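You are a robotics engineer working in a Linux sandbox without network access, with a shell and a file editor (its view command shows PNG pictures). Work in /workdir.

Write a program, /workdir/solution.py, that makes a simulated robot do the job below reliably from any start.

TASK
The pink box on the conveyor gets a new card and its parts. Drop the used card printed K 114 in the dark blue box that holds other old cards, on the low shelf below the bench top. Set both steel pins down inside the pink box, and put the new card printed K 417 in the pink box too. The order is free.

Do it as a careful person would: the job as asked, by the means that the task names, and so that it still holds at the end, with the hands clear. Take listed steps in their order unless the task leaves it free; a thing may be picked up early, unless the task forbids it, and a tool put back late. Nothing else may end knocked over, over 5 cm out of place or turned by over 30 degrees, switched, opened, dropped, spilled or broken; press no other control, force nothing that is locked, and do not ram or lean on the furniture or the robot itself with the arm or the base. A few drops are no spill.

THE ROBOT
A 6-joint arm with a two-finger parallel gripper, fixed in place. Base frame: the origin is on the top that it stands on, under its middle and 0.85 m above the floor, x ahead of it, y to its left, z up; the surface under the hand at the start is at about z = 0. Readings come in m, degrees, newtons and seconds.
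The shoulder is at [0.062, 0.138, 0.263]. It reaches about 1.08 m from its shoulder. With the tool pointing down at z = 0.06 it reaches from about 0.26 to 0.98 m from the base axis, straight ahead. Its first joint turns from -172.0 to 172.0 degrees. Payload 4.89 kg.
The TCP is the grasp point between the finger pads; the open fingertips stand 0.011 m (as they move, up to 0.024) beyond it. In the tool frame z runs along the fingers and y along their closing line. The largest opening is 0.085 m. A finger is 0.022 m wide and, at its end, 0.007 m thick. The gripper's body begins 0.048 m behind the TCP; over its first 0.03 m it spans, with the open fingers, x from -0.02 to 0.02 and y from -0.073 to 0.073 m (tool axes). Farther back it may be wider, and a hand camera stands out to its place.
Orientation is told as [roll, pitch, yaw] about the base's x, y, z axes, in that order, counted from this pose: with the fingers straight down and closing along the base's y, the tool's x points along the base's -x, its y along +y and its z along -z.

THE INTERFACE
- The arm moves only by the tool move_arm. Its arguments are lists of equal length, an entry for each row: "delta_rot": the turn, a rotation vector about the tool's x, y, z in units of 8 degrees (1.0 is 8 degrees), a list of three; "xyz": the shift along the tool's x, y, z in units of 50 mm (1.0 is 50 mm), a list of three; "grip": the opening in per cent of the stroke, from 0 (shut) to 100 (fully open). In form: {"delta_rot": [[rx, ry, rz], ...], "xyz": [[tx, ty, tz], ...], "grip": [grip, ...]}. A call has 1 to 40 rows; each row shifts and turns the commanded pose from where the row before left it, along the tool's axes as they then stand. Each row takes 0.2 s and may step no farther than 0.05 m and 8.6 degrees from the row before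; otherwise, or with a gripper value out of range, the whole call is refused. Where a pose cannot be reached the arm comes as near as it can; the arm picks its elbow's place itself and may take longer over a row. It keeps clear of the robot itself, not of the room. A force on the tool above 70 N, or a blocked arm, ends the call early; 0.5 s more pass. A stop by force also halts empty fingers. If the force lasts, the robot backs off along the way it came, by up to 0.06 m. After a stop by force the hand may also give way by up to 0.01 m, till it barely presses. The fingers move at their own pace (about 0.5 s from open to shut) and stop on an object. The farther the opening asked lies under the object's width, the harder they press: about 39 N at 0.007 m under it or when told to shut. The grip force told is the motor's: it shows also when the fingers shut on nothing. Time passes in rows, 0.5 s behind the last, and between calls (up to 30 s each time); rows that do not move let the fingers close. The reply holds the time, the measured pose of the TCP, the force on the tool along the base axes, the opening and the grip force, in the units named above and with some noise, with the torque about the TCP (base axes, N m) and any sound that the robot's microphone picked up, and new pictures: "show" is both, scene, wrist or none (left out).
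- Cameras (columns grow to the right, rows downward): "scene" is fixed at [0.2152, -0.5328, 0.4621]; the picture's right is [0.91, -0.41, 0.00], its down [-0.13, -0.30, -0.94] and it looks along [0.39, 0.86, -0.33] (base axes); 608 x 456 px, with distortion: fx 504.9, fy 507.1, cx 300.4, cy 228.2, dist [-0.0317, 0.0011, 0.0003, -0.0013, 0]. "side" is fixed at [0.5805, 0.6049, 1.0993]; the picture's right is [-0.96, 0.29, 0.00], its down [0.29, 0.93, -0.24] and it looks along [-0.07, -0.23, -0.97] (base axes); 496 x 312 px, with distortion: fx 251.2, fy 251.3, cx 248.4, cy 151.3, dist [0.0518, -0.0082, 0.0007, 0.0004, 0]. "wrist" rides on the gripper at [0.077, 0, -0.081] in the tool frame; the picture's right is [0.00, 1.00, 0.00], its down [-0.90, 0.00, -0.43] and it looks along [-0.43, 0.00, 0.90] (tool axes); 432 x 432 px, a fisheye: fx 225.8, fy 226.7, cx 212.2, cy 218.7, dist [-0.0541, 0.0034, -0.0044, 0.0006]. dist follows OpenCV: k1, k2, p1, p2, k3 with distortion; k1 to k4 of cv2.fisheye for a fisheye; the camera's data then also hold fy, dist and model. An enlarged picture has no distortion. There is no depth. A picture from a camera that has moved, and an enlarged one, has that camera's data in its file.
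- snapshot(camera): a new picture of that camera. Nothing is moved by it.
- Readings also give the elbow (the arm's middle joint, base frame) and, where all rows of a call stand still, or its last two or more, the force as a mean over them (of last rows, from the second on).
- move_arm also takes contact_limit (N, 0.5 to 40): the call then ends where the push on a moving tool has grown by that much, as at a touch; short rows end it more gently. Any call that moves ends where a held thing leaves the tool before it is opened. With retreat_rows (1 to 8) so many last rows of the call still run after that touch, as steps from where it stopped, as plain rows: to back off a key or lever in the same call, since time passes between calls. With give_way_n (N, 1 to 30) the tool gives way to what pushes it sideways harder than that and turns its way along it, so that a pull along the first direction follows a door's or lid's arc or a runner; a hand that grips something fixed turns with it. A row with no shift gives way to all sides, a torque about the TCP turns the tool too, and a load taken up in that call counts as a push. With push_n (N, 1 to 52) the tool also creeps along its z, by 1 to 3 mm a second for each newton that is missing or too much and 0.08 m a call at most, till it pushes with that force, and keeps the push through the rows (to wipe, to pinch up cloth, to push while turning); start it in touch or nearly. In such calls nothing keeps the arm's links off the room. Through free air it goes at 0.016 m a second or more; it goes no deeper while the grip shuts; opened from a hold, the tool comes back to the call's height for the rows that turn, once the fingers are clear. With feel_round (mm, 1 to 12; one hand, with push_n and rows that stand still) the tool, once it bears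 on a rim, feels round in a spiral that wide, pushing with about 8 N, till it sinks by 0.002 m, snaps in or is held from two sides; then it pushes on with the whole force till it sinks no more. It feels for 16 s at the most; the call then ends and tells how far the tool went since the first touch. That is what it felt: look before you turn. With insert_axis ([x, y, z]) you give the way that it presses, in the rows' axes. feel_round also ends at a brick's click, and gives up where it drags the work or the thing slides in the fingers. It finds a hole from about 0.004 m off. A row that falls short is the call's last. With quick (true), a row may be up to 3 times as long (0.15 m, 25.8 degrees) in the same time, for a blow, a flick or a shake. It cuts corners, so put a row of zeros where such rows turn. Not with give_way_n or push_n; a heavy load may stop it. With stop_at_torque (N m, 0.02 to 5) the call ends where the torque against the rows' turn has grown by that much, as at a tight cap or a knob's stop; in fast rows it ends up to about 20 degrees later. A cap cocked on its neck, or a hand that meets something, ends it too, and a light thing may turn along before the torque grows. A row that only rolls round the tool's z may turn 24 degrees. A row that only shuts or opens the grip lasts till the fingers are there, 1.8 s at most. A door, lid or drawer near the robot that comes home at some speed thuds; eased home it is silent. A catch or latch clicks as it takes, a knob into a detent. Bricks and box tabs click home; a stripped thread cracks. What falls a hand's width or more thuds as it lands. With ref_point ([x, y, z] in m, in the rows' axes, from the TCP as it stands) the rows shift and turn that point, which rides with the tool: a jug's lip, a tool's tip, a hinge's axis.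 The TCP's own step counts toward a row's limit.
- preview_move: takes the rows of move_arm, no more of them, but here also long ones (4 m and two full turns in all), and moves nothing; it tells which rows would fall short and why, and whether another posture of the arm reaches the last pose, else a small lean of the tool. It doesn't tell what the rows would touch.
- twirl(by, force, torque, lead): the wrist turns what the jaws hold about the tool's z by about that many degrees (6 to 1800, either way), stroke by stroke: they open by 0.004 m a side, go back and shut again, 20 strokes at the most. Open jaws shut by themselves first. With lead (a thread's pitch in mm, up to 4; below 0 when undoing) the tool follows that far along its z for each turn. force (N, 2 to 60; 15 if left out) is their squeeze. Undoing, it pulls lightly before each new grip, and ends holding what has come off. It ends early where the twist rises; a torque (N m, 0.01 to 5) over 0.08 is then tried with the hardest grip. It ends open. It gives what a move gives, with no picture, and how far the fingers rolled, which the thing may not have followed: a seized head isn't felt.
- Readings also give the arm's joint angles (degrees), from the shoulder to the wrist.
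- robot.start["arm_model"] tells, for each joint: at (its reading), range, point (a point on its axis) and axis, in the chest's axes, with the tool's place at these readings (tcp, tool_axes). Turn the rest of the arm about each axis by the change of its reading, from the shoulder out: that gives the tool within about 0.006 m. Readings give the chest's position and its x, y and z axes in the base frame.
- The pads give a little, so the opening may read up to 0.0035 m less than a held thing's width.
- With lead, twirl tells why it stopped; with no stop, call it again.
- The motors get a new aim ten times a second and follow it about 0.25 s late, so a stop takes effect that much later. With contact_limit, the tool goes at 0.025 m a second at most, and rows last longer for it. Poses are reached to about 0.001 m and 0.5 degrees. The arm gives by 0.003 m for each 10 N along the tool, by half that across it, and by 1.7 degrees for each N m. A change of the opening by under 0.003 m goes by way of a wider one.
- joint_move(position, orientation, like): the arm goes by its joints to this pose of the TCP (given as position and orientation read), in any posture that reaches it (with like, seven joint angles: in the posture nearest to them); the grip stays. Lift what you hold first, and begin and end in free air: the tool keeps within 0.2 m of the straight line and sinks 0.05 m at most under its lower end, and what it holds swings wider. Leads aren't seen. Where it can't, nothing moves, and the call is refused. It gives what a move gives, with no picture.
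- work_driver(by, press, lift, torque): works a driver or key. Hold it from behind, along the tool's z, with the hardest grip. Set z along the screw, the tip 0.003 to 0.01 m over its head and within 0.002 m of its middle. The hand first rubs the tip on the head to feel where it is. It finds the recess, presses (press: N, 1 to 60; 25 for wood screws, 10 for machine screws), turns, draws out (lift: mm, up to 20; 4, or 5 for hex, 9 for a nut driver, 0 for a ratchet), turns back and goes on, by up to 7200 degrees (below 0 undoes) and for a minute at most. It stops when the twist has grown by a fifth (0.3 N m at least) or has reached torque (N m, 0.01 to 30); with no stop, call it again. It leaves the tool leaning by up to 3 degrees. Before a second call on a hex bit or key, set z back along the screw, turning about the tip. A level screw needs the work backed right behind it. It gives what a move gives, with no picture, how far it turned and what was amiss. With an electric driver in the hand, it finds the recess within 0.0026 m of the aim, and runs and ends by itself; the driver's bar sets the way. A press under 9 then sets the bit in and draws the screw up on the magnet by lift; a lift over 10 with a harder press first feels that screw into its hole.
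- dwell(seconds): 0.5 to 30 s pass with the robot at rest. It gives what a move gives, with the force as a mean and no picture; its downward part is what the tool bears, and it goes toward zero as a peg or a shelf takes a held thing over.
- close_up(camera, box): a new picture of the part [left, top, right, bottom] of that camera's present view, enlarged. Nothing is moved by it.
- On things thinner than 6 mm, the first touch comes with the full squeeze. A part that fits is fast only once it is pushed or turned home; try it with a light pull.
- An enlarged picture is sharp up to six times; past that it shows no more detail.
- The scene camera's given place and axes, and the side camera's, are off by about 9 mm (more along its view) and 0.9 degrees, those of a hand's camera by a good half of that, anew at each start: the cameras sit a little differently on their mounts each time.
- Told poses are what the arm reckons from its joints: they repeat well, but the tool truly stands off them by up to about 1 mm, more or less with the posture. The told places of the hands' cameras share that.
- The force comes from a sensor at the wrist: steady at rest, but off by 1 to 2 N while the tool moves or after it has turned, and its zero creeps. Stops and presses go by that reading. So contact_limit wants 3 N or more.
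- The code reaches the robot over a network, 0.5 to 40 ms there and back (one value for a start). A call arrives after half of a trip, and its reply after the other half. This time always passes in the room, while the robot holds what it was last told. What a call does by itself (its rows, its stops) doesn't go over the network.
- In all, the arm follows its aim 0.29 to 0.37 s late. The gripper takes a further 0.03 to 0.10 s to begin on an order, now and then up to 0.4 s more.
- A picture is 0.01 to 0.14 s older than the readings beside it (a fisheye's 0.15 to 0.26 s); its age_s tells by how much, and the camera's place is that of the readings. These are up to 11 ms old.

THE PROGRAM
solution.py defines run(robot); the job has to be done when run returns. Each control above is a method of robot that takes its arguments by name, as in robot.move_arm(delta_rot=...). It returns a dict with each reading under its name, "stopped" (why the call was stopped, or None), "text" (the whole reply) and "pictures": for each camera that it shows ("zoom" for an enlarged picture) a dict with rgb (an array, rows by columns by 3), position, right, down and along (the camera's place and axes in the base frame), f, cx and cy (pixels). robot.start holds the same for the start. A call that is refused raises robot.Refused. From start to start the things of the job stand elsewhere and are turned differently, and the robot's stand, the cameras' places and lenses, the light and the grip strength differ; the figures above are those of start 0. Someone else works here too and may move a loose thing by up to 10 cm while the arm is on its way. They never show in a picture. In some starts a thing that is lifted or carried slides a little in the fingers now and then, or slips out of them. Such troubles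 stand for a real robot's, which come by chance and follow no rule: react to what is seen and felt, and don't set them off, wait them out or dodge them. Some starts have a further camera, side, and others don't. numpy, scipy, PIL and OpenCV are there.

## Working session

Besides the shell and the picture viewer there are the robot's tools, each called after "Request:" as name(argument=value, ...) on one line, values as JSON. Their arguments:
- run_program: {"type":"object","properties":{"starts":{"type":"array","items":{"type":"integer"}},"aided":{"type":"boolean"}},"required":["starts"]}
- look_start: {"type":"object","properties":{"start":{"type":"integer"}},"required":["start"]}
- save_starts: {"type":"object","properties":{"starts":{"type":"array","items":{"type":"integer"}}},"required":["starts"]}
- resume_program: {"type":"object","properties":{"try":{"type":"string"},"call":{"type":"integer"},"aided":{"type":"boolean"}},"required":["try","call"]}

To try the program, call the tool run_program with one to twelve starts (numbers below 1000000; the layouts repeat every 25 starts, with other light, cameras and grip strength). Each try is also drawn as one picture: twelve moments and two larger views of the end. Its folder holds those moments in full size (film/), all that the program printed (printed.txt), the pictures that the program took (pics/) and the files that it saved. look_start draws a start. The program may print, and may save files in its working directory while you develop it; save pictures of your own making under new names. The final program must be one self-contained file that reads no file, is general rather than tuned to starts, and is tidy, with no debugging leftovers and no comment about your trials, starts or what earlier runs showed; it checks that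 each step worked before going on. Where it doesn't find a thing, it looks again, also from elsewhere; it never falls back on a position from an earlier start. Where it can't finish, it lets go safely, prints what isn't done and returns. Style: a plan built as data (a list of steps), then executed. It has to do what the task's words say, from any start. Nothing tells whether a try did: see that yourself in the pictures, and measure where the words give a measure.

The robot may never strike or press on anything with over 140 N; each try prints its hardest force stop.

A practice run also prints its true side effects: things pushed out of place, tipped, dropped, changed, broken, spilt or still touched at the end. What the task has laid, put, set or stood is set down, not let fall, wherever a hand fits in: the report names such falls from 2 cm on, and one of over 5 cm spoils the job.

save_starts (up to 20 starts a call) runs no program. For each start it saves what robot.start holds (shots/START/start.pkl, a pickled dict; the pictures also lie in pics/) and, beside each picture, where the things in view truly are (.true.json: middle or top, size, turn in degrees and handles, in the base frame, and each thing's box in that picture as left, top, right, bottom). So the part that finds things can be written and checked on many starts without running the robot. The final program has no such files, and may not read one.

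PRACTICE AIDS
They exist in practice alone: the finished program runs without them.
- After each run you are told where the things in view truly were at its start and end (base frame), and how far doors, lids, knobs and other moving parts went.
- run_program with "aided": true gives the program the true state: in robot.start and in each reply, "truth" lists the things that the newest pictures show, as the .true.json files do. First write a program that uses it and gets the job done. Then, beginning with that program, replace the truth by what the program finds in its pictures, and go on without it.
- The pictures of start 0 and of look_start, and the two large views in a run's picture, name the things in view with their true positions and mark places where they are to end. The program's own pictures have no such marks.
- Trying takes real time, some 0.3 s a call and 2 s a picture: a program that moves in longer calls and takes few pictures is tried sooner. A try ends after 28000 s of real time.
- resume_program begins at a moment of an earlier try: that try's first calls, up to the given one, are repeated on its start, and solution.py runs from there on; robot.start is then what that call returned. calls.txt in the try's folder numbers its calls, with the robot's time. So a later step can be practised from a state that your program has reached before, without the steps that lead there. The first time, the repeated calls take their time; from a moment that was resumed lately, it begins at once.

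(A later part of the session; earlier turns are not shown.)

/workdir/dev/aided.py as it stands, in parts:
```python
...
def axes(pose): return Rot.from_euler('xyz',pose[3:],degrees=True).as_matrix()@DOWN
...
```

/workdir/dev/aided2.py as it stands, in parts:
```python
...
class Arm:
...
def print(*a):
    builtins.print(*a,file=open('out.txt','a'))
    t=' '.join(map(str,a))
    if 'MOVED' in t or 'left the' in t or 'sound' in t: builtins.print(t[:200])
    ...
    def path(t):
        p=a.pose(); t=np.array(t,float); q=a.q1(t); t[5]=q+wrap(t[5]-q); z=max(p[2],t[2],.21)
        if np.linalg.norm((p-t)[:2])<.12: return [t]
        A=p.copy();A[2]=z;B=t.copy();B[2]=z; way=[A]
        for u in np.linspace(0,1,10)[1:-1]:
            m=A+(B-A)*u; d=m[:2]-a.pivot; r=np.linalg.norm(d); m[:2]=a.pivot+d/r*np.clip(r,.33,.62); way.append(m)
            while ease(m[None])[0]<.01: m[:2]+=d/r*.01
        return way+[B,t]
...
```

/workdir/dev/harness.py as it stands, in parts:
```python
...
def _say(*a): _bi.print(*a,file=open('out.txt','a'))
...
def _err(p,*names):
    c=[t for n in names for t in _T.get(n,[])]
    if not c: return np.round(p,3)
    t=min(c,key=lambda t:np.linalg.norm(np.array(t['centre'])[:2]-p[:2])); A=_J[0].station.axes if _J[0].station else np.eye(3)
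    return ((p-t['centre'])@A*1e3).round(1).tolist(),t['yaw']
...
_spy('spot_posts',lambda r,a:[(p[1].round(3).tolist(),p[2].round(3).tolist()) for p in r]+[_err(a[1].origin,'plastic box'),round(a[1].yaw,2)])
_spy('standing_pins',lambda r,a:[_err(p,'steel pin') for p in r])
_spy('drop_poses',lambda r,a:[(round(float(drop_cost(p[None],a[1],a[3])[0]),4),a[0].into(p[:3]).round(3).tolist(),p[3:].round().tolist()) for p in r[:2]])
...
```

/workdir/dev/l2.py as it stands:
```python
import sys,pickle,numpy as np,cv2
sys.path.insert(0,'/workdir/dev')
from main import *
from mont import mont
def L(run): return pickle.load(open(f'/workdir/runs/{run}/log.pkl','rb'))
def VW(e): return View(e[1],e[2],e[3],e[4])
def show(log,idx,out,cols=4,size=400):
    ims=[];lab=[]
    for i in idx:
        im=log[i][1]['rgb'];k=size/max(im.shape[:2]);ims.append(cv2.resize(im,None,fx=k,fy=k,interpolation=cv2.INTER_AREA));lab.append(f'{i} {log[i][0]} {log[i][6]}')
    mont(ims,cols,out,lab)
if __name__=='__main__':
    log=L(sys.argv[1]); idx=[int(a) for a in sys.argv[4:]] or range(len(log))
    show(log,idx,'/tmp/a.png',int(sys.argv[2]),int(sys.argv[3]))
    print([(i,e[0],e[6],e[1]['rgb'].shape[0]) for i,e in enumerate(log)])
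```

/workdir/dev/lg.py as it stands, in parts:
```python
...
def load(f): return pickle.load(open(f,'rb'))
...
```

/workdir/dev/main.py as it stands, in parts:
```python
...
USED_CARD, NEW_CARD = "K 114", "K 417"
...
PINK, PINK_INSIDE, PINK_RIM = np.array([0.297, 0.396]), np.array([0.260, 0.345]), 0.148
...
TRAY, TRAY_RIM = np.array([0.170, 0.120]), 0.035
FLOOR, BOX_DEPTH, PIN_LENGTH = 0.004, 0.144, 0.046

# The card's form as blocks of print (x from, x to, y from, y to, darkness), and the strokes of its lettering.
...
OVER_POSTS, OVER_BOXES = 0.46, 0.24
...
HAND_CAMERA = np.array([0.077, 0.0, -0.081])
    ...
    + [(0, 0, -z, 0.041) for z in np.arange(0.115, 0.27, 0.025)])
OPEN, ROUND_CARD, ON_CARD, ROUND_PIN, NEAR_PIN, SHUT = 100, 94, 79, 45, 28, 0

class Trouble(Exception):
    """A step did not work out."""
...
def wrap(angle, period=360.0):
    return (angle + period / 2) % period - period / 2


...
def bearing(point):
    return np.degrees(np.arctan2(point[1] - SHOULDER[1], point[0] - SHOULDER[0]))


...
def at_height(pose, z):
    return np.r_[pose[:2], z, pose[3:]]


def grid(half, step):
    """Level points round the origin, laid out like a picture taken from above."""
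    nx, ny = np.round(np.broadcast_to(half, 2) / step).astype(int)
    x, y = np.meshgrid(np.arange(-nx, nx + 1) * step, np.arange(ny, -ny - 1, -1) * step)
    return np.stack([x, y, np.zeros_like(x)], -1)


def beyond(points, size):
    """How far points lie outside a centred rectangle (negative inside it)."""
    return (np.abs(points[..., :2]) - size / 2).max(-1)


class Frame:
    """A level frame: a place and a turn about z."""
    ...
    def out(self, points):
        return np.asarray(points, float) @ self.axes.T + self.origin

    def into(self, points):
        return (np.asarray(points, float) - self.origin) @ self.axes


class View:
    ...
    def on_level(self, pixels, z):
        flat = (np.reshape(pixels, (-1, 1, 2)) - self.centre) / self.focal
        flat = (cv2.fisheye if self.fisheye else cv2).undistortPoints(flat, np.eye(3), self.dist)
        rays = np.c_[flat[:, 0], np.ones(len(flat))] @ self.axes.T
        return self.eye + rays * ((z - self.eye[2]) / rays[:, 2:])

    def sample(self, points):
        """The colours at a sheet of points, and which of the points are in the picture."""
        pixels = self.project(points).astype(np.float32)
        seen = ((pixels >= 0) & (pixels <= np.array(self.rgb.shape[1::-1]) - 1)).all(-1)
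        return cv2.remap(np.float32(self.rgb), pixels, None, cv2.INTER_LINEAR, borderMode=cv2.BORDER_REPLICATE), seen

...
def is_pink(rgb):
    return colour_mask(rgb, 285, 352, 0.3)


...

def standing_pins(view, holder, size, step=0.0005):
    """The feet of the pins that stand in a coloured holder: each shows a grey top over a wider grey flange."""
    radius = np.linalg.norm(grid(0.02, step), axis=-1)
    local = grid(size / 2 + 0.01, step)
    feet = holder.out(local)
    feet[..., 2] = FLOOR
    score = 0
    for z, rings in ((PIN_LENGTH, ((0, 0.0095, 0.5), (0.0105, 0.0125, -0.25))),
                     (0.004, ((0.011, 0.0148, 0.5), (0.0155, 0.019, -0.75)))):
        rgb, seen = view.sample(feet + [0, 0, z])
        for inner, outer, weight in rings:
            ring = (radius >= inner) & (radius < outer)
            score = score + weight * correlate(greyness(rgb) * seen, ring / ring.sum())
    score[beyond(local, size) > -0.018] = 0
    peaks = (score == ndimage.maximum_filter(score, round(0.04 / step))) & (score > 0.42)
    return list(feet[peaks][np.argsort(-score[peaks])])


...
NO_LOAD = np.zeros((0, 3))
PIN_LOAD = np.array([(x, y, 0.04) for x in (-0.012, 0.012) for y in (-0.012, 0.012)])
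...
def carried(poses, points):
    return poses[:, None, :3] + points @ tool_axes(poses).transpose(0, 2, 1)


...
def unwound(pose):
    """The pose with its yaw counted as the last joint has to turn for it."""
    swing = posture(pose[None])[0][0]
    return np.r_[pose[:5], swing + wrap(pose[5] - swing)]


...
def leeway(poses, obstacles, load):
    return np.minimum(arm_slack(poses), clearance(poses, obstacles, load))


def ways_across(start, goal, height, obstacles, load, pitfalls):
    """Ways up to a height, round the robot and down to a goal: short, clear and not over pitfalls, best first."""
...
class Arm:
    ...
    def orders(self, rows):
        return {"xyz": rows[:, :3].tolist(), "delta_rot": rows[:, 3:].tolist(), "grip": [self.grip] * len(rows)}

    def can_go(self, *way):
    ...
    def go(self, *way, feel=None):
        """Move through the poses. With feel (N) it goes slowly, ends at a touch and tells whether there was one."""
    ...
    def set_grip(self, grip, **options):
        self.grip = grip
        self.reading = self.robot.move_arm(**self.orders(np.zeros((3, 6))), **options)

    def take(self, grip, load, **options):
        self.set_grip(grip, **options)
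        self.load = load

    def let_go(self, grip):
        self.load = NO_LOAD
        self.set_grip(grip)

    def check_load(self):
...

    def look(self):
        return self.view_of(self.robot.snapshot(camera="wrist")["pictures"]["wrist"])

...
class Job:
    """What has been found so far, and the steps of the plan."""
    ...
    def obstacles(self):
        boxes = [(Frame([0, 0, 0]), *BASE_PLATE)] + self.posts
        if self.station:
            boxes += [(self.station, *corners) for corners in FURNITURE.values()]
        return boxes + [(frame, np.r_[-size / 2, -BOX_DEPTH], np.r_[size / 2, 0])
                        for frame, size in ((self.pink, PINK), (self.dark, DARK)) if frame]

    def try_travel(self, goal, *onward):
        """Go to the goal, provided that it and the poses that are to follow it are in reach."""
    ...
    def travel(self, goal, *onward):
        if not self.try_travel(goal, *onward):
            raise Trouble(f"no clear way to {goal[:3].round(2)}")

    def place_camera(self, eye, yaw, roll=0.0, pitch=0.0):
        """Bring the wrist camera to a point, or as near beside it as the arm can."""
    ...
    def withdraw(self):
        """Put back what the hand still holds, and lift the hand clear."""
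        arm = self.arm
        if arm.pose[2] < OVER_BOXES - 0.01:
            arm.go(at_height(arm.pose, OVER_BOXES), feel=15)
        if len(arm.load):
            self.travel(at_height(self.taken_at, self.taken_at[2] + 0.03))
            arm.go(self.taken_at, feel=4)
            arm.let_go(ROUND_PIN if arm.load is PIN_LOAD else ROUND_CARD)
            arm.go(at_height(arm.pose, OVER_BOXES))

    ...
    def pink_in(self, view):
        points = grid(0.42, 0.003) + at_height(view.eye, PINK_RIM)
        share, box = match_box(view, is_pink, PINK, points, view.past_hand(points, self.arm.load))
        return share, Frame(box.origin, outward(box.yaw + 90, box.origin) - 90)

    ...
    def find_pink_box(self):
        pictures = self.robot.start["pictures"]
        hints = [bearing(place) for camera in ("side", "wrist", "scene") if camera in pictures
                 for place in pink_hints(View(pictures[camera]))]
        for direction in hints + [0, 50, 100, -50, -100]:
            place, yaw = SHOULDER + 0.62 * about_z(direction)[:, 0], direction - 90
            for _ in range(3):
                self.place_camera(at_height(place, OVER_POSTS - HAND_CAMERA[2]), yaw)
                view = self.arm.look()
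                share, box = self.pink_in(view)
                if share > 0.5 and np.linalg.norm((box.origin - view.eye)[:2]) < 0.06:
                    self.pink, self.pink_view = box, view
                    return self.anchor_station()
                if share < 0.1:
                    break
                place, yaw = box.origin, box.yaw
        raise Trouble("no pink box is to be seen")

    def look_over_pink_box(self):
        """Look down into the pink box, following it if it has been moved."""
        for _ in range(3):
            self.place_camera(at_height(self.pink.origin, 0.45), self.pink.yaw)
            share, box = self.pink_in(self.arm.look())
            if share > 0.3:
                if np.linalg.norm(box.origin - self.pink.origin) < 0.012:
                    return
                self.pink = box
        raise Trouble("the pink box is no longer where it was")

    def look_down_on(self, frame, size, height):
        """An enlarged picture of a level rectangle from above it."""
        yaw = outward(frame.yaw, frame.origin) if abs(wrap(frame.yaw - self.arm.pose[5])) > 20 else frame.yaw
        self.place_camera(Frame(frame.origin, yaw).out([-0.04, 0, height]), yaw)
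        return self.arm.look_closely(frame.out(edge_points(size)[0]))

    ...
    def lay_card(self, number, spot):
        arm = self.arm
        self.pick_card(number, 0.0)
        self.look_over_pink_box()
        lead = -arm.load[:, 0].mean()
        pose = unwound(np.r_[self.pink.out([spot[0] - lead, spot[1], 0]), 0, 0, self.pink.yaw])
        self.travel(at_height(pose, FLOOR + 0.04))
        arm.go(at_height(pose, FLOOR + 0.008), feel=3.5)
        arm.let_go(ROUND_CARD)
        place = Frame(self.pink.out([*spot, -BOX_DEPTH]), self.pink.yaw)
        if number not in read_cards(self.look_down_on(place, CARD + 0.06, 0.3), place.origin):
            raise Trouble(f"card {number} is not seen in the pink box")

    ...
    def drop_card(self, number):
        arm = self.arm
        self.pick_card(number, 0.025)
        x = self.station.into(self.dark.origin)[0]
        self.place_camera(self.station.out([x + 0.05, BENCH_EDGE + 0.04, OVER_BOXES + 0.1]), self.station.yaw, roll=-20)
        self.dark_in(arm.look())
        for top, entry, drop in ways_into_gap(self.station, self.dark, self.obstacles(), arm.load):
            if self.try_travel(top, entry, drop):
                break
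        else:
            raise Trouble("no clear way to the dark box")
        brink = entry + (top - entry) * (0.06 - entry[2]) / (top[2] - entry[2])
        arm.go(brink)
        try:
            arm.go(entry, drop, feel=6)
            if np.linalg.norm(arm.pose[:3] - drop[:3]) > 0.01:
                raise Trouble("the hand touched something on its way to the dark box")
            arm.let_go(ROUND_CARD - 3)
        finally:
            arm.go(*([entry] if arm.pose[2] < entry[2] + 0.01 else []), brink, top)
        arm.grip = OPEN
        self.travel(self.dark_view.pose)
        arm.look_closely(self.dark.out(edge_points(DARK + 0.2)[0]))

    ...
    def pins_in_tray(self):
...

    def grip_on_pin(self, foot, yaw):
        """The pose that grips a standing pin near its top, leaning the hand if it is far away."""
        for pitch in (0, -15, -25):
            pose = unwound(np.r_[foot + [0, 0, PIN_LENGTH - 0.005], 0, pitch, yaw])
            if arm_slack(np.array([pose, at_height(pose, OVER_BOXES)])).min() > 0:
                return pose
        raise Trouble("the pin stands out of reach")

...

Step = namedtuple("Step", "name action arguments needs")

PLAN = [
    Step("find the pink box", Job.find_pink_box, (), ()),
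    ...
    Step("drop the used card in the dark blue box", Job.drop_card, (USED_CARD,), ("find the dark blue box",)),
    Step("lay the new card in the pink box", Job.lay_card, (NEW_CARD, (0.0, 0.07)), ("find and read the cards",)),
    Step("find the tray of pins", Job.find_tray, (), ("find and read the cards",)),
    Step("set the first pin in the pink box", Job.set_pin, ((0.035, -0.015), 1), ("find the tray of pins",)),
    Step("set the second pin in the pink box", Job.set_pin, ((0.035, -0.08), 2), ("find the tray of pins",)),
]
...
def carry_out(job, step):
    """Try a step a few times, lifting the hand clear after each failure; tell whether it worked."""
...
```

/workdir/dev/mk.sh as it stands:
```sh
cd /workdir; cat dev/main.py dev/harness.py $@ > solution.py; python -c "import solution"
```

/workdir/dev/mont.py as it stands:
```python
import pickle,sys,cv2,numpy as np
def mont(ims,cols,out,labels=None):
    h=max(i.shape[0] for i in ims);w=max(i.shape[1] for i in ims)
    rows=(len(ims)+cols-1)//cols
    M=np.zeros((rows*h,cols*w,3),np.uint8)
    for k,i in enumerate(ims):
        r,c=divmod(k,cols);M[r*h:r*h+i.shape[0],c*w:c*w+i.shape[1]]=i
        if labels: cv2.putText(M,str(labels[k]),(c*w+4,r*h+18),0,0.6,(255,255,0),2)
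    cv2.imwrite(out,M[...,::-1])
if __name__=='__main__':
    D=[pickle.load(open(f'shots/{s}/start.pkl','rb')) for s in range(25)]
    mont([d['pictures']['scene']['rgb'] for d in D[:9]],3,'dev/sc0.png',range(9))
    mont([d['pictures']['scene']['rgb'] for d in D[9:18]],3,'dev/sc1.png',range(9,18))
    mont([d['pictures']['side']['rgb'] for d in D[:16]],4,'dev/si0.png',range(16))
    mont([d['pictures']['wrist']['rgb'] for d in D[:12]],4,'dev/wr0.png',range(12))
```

View /tmp/a.png

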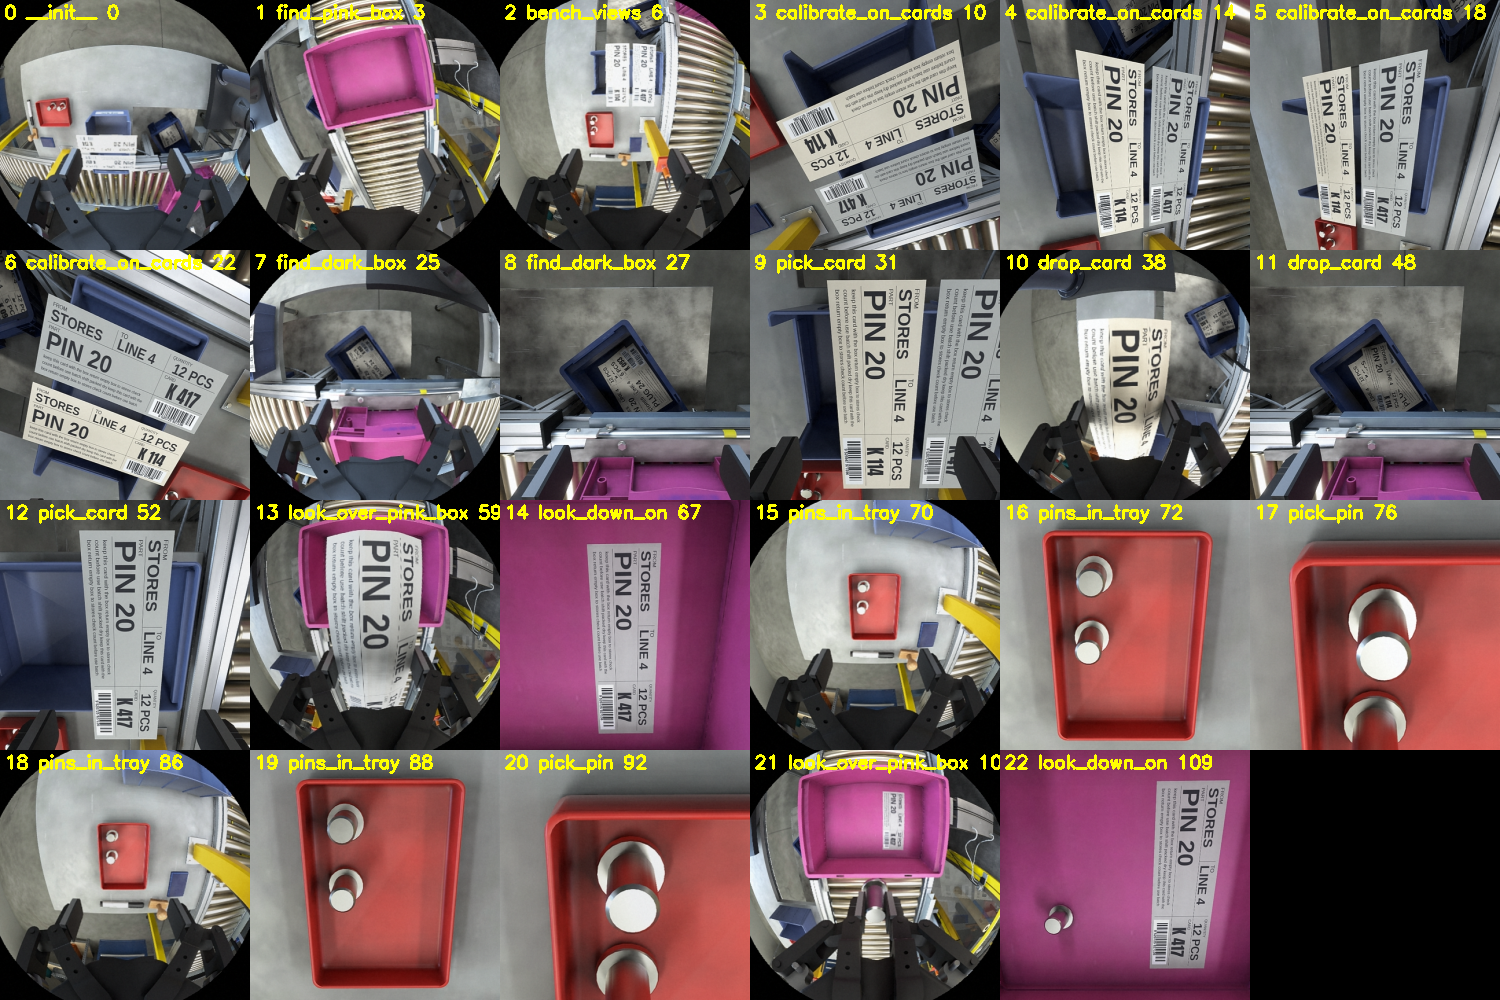

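```bash
cd /workdir && python - <<'E'
s=open('dev/main.py').read()
def rep(a,b,n=1):
    global s
    assert s.count(a)==n,(s.count(a),a)
    s=s.replace(a,b)
def cut(a,b,new):
    global s
    i=s.index(a); j=s.index(b,i); s=s[:i]+new+s[j:]
cut("        x = self.station.into(self.dark.origin)[0]\n","        for top, entry, drop in","")
rep("FLOOR, BOX_DEPTH, PIN_LENGTH = 0.004, 0.144, 0.046\n","""FLOOR, BOX_DEPTH = 0.004, 0.144
PIN_LENGTH, SHAFT, FLANGE, FLANGE_LENGTH = 0.046, 0.020, 0.030, 0.004
""")
rep("OPEN, ROUND_CARD, ON_CARD, ROUND_PIN, NEAR_PIN, SHUT = 100, 94, 79, 45, 28, 0","OPEN, ROUND_CARD, ON_CARD, SHUT = 0.085, 0.080, 0.067, 0.0")
rep('"grip": [self.grip] * len(rows)}','\n                "grip": [min(100.0, 100 * self.grip / OPEN)] * len(rows)}')
s=s.replace('.tolist(), \n','.tolist(),\n')
rep("ROUND_CARD - 3","ROUND_CARD - 0.0025")
rep('''    def let_go(self, grip):
        self.load = NO_LOAD
        self.set_grip(grip)
''','''    def let_go(self, slack=0.012):
        self.load = NO_LOAD
        self.set_grip(self.reading["grip_width"] + slack)
''')
rep("arm.let_go(ROUND_PIN if arm.load is PIN_LOAD else ROUND_CARD)","arm.let_go()")
rep("arm.let_go(ROUND_CARD - 0.0025)","arm.let_go(0.01)")
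rep("arm.let_go(ROUND_CARD)","arm.let_go()")
rep('self.set_grip(self.reading["grip_width"] + slack)','self.set_grip((self.grip or self.reading["grip_width"]) + slack)')
rep('''def standing_pins(view''','''Pin = namedtuple("Pin", "middle heading")


def standing_pins(view''')
rep("    return list(feet[peaks][np.argsort(-score[peaks])])\n","    return [Pin(foot + [0, 0, PIN_LENGTH / 2], None) for foot in feet[peaks][np.argsort(-score[peaks])]]\n")
rep('''            share, box = self.pink_in(self.arm.look())
            if share > 0.3:
                if np.linalg.norm(box.origin - self.pink.origin) < 0.012:
                    return
''','''            view = self.arm.look()
            share, box = self.pink_in(view)
            if share > 0.3:
                if np.linalg.norm(box.origin - self.pink.origin) < 0.012:
                    return view
''')
cut("    def grip_on_pin(","Step = namedtuple",'''    def note_the_way(self):
        """Take pictures along the way from the pink box to the tray, against which a fallen pin will stand out."""
        self.way_views = []
        for place in np.linspace(self.pink.origin, self.tray.origin, 4):
            self.place_camera(at_height(place, OVER_POSTS - HAND_CAMERA[2]), self.station.yaw)
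            self.way_views.append(self.arm.look(settled=True))

    def find_pin(self):
        pins = self.pins_in_tray()
        if not pins:
            raise Trouble("no pin is to be seen")
        return pins[0]

    def cramp(self, pose, width):
        """How far the fingers, opened round something of this width, would reach into the wall of a tray or box."""
        tips = carried(pose[None], np.array([(x, side * (width / 2 + 0.018), 0) for x in (-0.012, 0.012)
                                             for side in (-1, 1)]))[0]
        depths = [beyond(holder.into(tips), size) * -np.sign(beyond(holder.into(pose[:3]), size))
                  for holder, size in ((self.tray, TRAY - 0.008), (self.pink, PINK_INSIDE))]
        return max(np.max(depths), 0)

    def grips_on(self, pin):
        """Poses in reach that grip a pin, each with the pin's width between the fingers, the easiest first."""
        lying, grips = pin.heading is not None, []
        for turn in (0, 90, 180, 270):
            yaw = turn + (pin.heading if lying else self.tray.yaw)
            width = PIN_LENGTH if lying and turn % 180 else SHAFT
            for pitch in (0, -15, -25):
                pose = unwound(np.r_[pin.middle + [0, 0, 0 if lying else 0.018], 0, pitch, yaw])
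                if leeway(np.array([pose, at_height(pose, OVER_BOXES)]), self.posts, NO_LOAD).min() > 0:
                    cost = abs(wrap(yaw - bearing(pose))) + lying * (5e4 * self.cramp(pose, width) - 4e3 * width)
                    grips.append((cost, pose, width))
                    break
        return [grip for _, *grip in sorted(grips, key=lambda entry: entry[0])]

    def pick_pin(self):
        arm = self.arm
        arm.grip = OPEN
        pin = self.find_pin()
        for pose, width in self.grips_on(pin):
            arm.grip = width + 0.014
            if not self.try_travel(at_height(pose, OVER_BOXES - 0.04), pose):
                continue
            arm.go(at_height(pose, pose[2] + 0.015), feel=4)
            if arm.pose[2] < pose[2] + 0.02:
                arm.set_grip(width + 0.004)
                arm.go(pose, feel=4)
                self.taken_at = arm.pose
                arm.take(SHUT, PIN_LOAD)
                if abs(arm.reading["grip_width"] - width) > 0.003:
                    arm.let_go()
                    raise Trouble("the fingers did not close on a pin")
                return arm.go(at_height(arm.pose, pose[2] + 0.05))
            arm.go(at_height(pose, OVER_BOXES))
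        raise Trouble("the fingers do not get round the pin")

    def free_spot(self, view, spots):
        """The spot round which most of the pink box's floor is bare."""
        patch = grid((0.03, 0.045), 0.002)
        return max(spots, key=lambda spot: is_pink(view.sample(self.pink.out(patch + [*spot, -BOX_DEPTH]))[0]).mean())

    def set_pin(self, spots):
        arm = self.arm
        self.pick_pin()
        spot = self.free_spot(self.look_over_pink_box(), spots)
        place = Frame(self.pink.out([*spot, -BOX_DEPTH]), self.pink.yaw)
        pose = unwound(np.r_[place.origin, 0, self.taken_at[4], place.yaw])
        self.travel(at_height(pose, FLOOR + PIN_LENGTH + 0.03))
        if not arm.go(at_height(pose, FLOOR + 0.012), feel=4):
            raise Trouble("the pin did not meet the box's floor")
        arm.let_go(0.018)
        if not standing_pins(self.look_down_on(place, np.full(2, 0.12), 0.32), place, np.full(2, 0.07)):
            raise Trouble("the pin is not seen in the pink box")


''')
rep('''    def look(self):
''','''    def look(self, settled=False):
        if settled:
            self.reading = self.robot.dwell(seconds=0.5)
''')
rep('''PLAN = [''','''CARD_SPOT = (0.0, 0.07)
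PIN_SPOTS = [(0.045, -0.015), (0.045, -0.08), (0.0, -0.015), (0.0, -0.08)]
PLAN = [''')
rep("(NEW_CARD, (0.0, 0.07))","(NEW_CARD, CARD_SPOT)")
rep("((0.035, -0.015), 1)","(PIN_SPOTS,)")
rep("((0.035, -0.08), 2)","(PIN_SPOTS,)")
rep('''    Step("set the first''','''    Step("look over the way to the tray", Job.note_the_way, (), ("find the tray of pins",)),
    Step("set the first''')
open('dev/main.py','w').write(s)
h=open('dev/harness.py').read()
h=h.replace("[_err(p,'steel pin') for p in r]","[_err(p.middle,'steel pin') for p in r]")
open('dev/harness.py','w').write(h)
E
cat > dev/x1.py <<'E'

# experiment: let pins fall, photograph them, re-pick with the truth
def _run(robot):
    job=Job(robot); arm=job.arm
    for step in [PLAN[k] for k in (0,1,2,3,4,5,6)]: carry_out(job,step)
    rng=np.random.default_rng(int(abs(robot.start['pictures']['wrist']['rgb'].astype(int).sum()))%9999)
    orig=job.find_pin; fails=0; samples=[]; known=[]
    for it in range(9):
        try:
            job.pick_pin()
        except (Trouble,robot.Refused) as e:
            _say('PICKFAIL',e); fails+=1; job.find_pin=orig; job.withdraw()
            if fails>1: break
            continue
        if it==8:
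            job.pick_pin=lambda:None; carry_out(job,PLAN[7]); break
        u=rng.random()
        if u<0.3:
            p=arm.pose; p[2]=rng.uniform(0.1,0.22); p[:2]+=rng.normal(0,0.004,2); arm.go(p); arm.let_go(0.02)
        else:
            goal=unwound(np.r_[job.pink.out([0.05,-0.02,0.12]),0,0,job.pink.yaw]) if np.linalg.norm(job.station.into(arm.pose[:3])[:2])>0.4 else unwound(np.r_[at_height(job.tray.origin,0.24)-0.04*job.station.axes[:,0],0,0,job.pink.yaw])
            arm.go(at_height(arm.pose,0.24))
            ways=ways_across(arm.pose,goal,OVER_BOXES,job.obstacles(),arm.load,job.pitfalls)
            if not ways: _say('NOWAY'); ways=ways_across(arm.pose,goal,OVER_POSTS,job.obstacles(),arm.load,job.pitfalls)
            rows=arm.rows(ways[0],0.03,6)[:40]; k=int(rng.integers(2,len(rows)-1)); rows=rows[:k+4]; o=arm.orders(rows); o['grip']=[0 if i<k else 80 for i in range(len(rows))]
            arm.reading=robot.move_arm(**o); arm.load=NO_LOAD
        arm.grip=OPEN; arm.reading=robot.dwell(seconds=1); at=arm.pose; job.withdraw(); n0=len(_LOG); seen={}
        for v in job.way_views:
            job.travel(v.pose); _T.pop('steel pin',None); arm.look(settled=True)
            for t in _T.get('steel pin',[]): seen[tuple(np.round(t['centre'],2))]=t
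        c=[t for t in seen.values() if t['centre'][2]>-0.03 and all(np.linalg.norm(np.array(t['centre'])-k)>0.004 for k in known)]
        c.sort(key=lambda t:(t['tilt']<20 and beyond(job.tray.into(t['centre']),TRAY)<0))
        _say('FELL from',job.station.into(at[:3]).round(2),[(job.station.into(t['centre']).round(3).tolist(),t['yaw'],t['tilt']) for t in seen.values()])
        if not c:
            fails+=1; job.find_pin=orig
            if fails>1: break
            continue
        t=c[0]; known.append(np.array(t['centre'])); _say(t)
        try:
            job.look_down_on(Frame(np.r_[np.array(t['centre'][:2])+rng.normal(0,0.008,2),0.012],job.station.yaw),np.full(2,0.14),0.31)
        except Trouble as e: _say('LOOKFAIL',e)
        pin=Pin(np.array(t['centre']),None if t['tilt']<20 else t['yaw'])
        job.find_pin=lambda pin=pin:pin
    _pk.dump({k:(getattr(job,k).origin,getattr(job,k).yaw) for k in ('station','tray','pink')},open('job.pkl','wb'))
E
sh dev/mk.sh dev/x1.py; python - <<'E'
import pickle,glob
for f in glob.glob('/workdir/runs/01[12]_*/log.pkl'):
    l=pickle.load(open(f,'rb'))
    for e in l[::-1]:
        t=[t for t in (e[3].get('truth') or []) if t['name']=='steel pin' and t.get('tilt',0)>30]
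        if t: print(f,t); break
E
```

```text
/workdir/runs/011_start108/log.pkl [{'name': 'steel pin', 'centre': [0.692, -0.207, 0.017], 'size': [0.03, 0.03, 0.046], 'yaw': -81.0, 'tilt': 97, 'foot_top_z': [-0.006, 0.04]}]
```

Request:
run_program(starts=[150,151,152], aided=true)

```text
start 150: the program ran to its end; ended at 304 s after 169 calls; force stops 0; side effects: pin was dropped, not set down; steel pin was let fall 23 cm into its place; picture: runs/015_start150/film.png
truly, at the start (base frame, m): used card middle [0.67, 0.245, 0.125], turned 0.0 degrees; small plastic box middle [0.315, 0.419, -0.223], turned -151.0 degrees; steel pin middle [0.868, 0.043, 0.027], turned 47.0 degrees; plastic box middle [0.2, 0.7, 0.074], turned 0.0 degrees; steel pin middle [0.918, 0.04, 0.027], turned 52.0 degrees; box card middle [0.67, 0.33, 0.125], turned 0.0 degrees; right card clip middle [0.345, 0.612, 0.06], turned to -0.0 degrees (shut 0.0, open 12.0); left card clip middle [0.055, 0.788, 0.06], turned to -0.0 degrees (shut 0.0, open 12.0)
truly, at the end (base frame, m): used card middle [0.297, 0.403, -0.292], turned 121.0 degrees; small plastic box middle [0.315, 0.419, -0.223], turned -151.0 degrees; steel pin middle [0.902, 0.169, 0.012], turned 41.0 degrees; plastic box middle [0.2, 0.7, 0.074], turned 0.0 degrees; steel pin middle [0.237, 0.654, 0.017], turned 99.0 degrees; box card middle [0.2, 0.769, 0.004], turned 0.0 degrees; parts tray middle [0.92, 0.069, 0.018], turned 0.0 degrees; ink pad middle [1.008, 0.234, 0.006], turned 0.0 degrees; rubber stamp middle [1.075, 0.179, 0.039], turned 80.0 degrees; marker pen middle [1.075, 0.064, 0.009], turned 88.0 degrees; parts bin middle [0.661, 0.275, 0.063], turned 0.0 degrees
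truly, parts that move: right card clip turns from 0 (shut) to 12 (open) degrees: -0 at the start, -0 to -0 on the way, -0 at the end; left card clip turns from 0 (shut) to 12 (open) degrees: -0 at the start, -0 to -0 on the way, -0 at the end; conveyor roller turns from 0 (shut) to 360 (open) degrees: 0 at the start, 0 to 0 on the way, 0 at the end; conveyor roller turns from 0 (shut) to 360 (open) degrees: 0 at the start, 0 to 0 on the way, 0 at the end; conveyor roller turns from 0 (shut) to 360 (open) degrees: 0 at the start, 0 to 0 on the way, 0 at the end; conveyor roller turns from 0 (shut) to 360 (open) degrees: 0 at the start, 0 to 0 on the way, 0 at the end; conveyor roller turns from 0 (shut) to 360 (open) degrees: 0 at the start, 0 to 0 on the way, 0 at the end; conveyor roller turns from 0 (shut) to 360 (open) degrees: 0 at the start, 0 to 0 on the way, 0 at the end

start 151: the program ran to its end; ended at 405 s after 233 calls; force stops 0; side effects: pin was dropped, not set down; pin was dropped, not set down; steel pin was let fall 21 cm into its place; steel pin was let fall 21 cm into its place; picture: runs/015_start151/film.png
truly, at the start (base frame, m): used card middle [0.647, -0.3, 0.125], turned -45.0 degrees; small plastic box middle [0.513, 0.073, -0.223], turned 126.0 degrees; steel pin middle [0.632, -0.595, 0.027], turned 2.0 degrees; plastic box middle [0.636, 0.354, 0.074], turned -45.0 degrees; steel pin middle [0.666, -0.633, 0.027], turned 7.0 degrees; box card middle [0.707, -0.24, 0.125], turned -45.0 degrees; right card clip middle [0.677, 0.189, 0.06], turned to -0.0 degrees (shut 0.0, open 12.0)
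truly, at the end (base frame, m): used card middle [0.52, 0.05, -0.292], turned 34.0 degrees; small plastic box middle [0.513, 0.073, -0.223], turned 126.0 degrees; steel pin middle [0.681, 0.28, 0.027], turned -12.0 degrees; plastic box middle [0.636, 0.354, 0.074], turned -45.0 degrees; steel pin middle [0.778, -0.39, 0.012], turned -67.0 degrees; box card middle [0.688, 0.404, 0.004], turned -45.0 degrees; parts bin middle [0.662, -0.273, 0.063], turned -45.0 degrees; ink pad middle [0.866, -0.559, 0.006], turned -45.0 degrees; parts tray middle [0.688, -0.613, 0.018], turned -45.0 degrees; rubber stamp middle [0.875, -0.645, 0.039], turned 35.0 degrees; marker pen middle [0.794, -0.727, 0.009], turned 43.0 degrees
truly, parts that move: right card clip turns from 0 (shut) to 12 (open) degrees: -0 at the start, -0 to -0 on the way, -0 at the end; conveyor roller turns from 0 (shut) to 360 (open) degrees: 0 at the start, 0 to 0 on the way, 0 at the end; conveyor roller turns from 0 (shut) to 360 (open) degrees: 0 at the start, 0 to 0 on the way, 0 at the end; conveyor roller turns from 0 (shut) to 360 (open) degrees: 0 at the start, 0 to 0 on the way, 0 at the end; conveyor roller turns from 0 (shut) to 360 (open) degrees: 0 at the start, 0 to 0 on the way, 0 at the end; conveyor roller turns from 0 (shut) to 360 (open) degrees: 0 at the start, 0 to 0 on the way, 0 at the end; conveyor roller turns from 0 (shut) to 360 (open) degrees: 0 at the start, 0 to 0 on the way, 0 at the end; conveyor roller turns from 0 (shut) to 360 (open) degrees: 0 at the start, 0 to 0 on the way, 0 at the end
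slip 189 [0.6814, 0.2788, 0.0946] 0.0 24.6

start 152: the program ran to its end; ended at 258 s after 144 calls; force stops 0; side effects: pin was dropped, not set down; steel pin was let fall 24 cm into its place; picture: runs/015_start152/film.png
truly, at the start (base frame, m): used card middle [0.647, -0.3, 0.125], turned -45.0 degrees; small plastic box middle [0.499, 0.099, -0.223], turned -14.0 degrees; steel pin middle [0.693, -0.534, 0.027], turned 2.0 degrees; plastic box middle [0.636, 0.354, 0.074], turned -45.0 degrees; steel pin middle [0.727, -0.572, 0.027], turned 7.0 degrees; box card middle [0.707, -0.24, 0.125], turned -45.0 degrees; parts bin middle [0.662, -0.273, 0.063], turned -45.0 degrees
truly, at the end (base frame, m): used card middle [0.475, 0.096, -0.292], turned 76.0 degrees; small plastic box middle [0.499, 0.099, -0.223], turned -14.0 degrees; steel pin middle [0.745, 0.213, 0.005], turned -88.0 degrees; plastic box middle [0.635, 0.354, 0.074], turned -45.0 degrees; steel pin middle [0.727, -0.572, 0.027], turned 7.0 degrees; box card middle [0.686, 0.403, 0.004], turned -46.0 degrees; conveyor roller middle [0.778, 0.22, -0.025], turned to 1.0 degrees (shut 0.0, open 360.0); conveyor roller middle [0.738, 0.259, -0.025], turned to -0.3 degrees (shut 0.0, open 360.0); conveyor roller middle [0.817, 0.18, -0.025], turned to 0.0 degrees (shut 0.0, open 360.0); conveyor roller middle [0.856, 0.142, -0.025], turned to 0.0 degrees (shut 0.0, open 360.0); conveyor roller middle [0.898, 0.099, -0.025], turned to 0.0 degrees (shut 0.0, open 360.0); conveyor roller middle [0.94, 0.057, -0.025], turned to 0.0 degrees (shut 0.0, open 360.0); conveyor roller middle [0.983, 0.015, -0.025], turned to 0.0 degrees (shut 0.0, open 360.0); clamp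 jaw middle [0.811, 0.613, 0.068], slid to 0.0 (shut 0.0, open 0.04)
truly, parts that move: right card clip turns from 0 (shut) to 12 (open) degrees: -0 at the start, -0 to -0 on the way, -0 at the end; conveyor roller turns from 0 (shut) to 360 (open) degrees: 0 at the start, 0 to 0 on the way, 0 at the end; conveyor roller turns from 0 (shut) to 360 (open) degrees: 0 at the start, -0.3 to 0 on the way, -0.3 at the end; conveyor roller turns from 0 (shut) to 360 (open) degrees: 0 at the start, 0 to 1 on the way, 1 at the end; conveyor roller turns from 0 (shut) to 360 (open) degrees: 0 at the start, 0 to 0 on the way, 0 at the end; conveyor roller turns from 0 (shut) to 360 (open) degrees: 0 at the start, 0 to 0 on the way, 0 at the end; conveyor roller turns from 0 (shut) to 360 (open) degrees: 0 at the start, 0 to 0 on the way, 0 at the end; conveyor roller turns from 0 (shut) to 360 (open) degrees: 0 at the start, 0 to 0 on the way, 0 at the end
slip 92 [0.6936, -0.5354, 0.094] 0.0 27.0
```

```bash
cd /workdir && for s in 150 151 152; do echo == $s; grep -E "FELL|FAIL|NOWAY|take" runs/015_start$s/out.txt | tail -n +3| cut -c1-170; done; cat > dev/ds.py <<'E'
import sys,glob; sys.path.insert(0,'/workdir/dev')
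from l2 import *
def samples(pats=('015_*',)):
    S=[]
    for pat in pats:
      for d in sorted(glob.glob('/workdir/runs/'+pat)):
        log=L(d.split('/')[-1]); k=[i for i,e in enumerate(log) if e[0]=='note_the_way']
        if not k: continue
        for i,e in enumerate(log):
            if i>k[0] and e[0]=='look_down_on':
                v=VW(e); c=v.on_level(np.array([216.,216]),0.012)[0]
                S.append((d.split('/')[-1],i,v,c,e[5].get('steel pin',[])))
    return S
if __name__=='__main__':
    S=samples(sys.argv[1:]); ims=[];lab=[]
    for n,(d,i,v,c,T) in enumerate(S):
        ims.append(np.uint8(v.sample(c+grid(0.05,0.0005))[0])); t=min(T,key=lambda t:np.linalg.norm(t['centre']-c)) if T else dict(yaw=0,tilt=0); lab.append(f"{n} y{t['yaw']:.0f} t{t['tilt']}")
    mont(ims,7,'/tmp/a.png',lab)
E
python dev/ds.py '015_*'
```

```text
== 150
  take 94 167.6 [0.8702, 0.0422, 0.0455, 0.1, 0.1, 0.0] 0.0192 21.0
FELL from [ 0.54 -0.3   0.25] [([0.704, -0.529, 0.013], 39.0, 97), ([0.717, -0.659, 0.027], 52.0, 0)]
  take 124 214.2 [0.9048, 0.1701, 0.0241, 0.0, 0.0, -51.1] 0.0195 18.8
PICKFAIL the fingers did not close on a pin
  take 137 243.8 [0.9206, 0.0393, 0.0449, -0.1, 0.0, -0.3] 0.0195 20.5
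FELL from [ 0.05 -0.02  0.27] [([0.7, -0.531, 0.013], 39.0, 97), ([0.036, -0.044, 0.017], 99.0, 97)]
  take 167 292.4 [0.902, 0.1684, 0.0242, 0.2, -0.2, -50.8] 0.0192 20.5
PICKFAIL the fingers did not close on a pin
== 151
  take 91 163.3 [0.6314, -0.5955, 0.0444, 0.1, 0.2, -46.1] 0.0196 32.6
FELL from [ 0.67 -0.67  0.22] [([0.675, -0.637, 0.027], -13.0, 0), ([0.72, -0.676, 0.027], 7.0, 0)]
  take 122 208.2 [0.6622, -0.5738, 0.0454, 0.1, 0.1, -46.2] 0.0199 33.0
FELL from [ 0.68 -0.64  0.1 ] [([0.679, -0.635, 0.027], 7.0, 0), ([0.72, -0.676, 0.027], 7.0, 0)]
  take 153 256.4 [0.6655, -0.5752, 0.0449, 0.0, -0.1, -46.0] 0.0196 32.6
FELL from [ 0.05 -0.02  0.27] [([0.084, -0.022, 0.027], -14.0, 0), ([0.72, -0.676, 0.027], 7.0, 0)]
  take 187 317.0 [0.6815, 0.2788, 0.064, 0.0, 0.1, -45.9] 0.0199 32.6
PICKFAIL the fingers are empty
  take 201 346.6 [0.6652, -0.6325, 0.0452, 0.3, 0.2, -44.1] 0.0196 32.9
FELL from [ 0.56 -0.36  0.25] [([0.083, -0.021, 0.027], -12.0, 0), ([0.625, -0.425, 0.013], -60.0, 97)]
  take 231 393.6 [0.7773, -0.3899, 0.0238, 0.0, 0.0, 30.1] 0.0192 32.7
PICKFAIL the fingers did not close on a pin
== 152
  take 91 160.7 [0.6937, -0.5354, 0.0453, 0.1, 0.0, -45.9] 0.0195 35.3
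PICKFAIL the fingers are empty
  take 104 186.3 [0.6938, -0.5321, 0.0447, -0.2, 0.0, -45.9] 0.0191 36.4
FELL from [ 0.06 -0.02  0.27] [([0.175, -0.022, 0.005], -88.0, 55), ([0.721, -0.585, 0.027], 7.0, 0)]
PICKFAIL the fingers do not get round the pin
```

View /tmp/a.png

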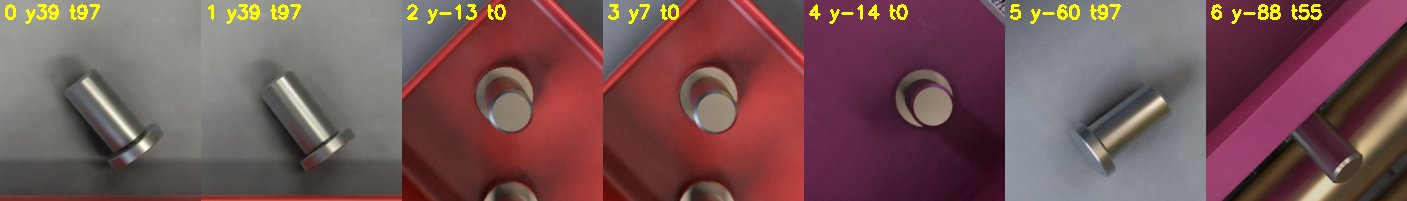

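```bash
cd /workdir && sed -i "s/else t\['yaw'\])/else t['yaw']+90)/; s/if u<0.3:/if u<0.25:/; s/k=int(rng.integers(2,len(rows)-1))/k=int(rng.integers(2,len(rows)-3))/" dev/x1.py && sh dev/mk.sh dev/x1.py
```

```text
(no output)
```

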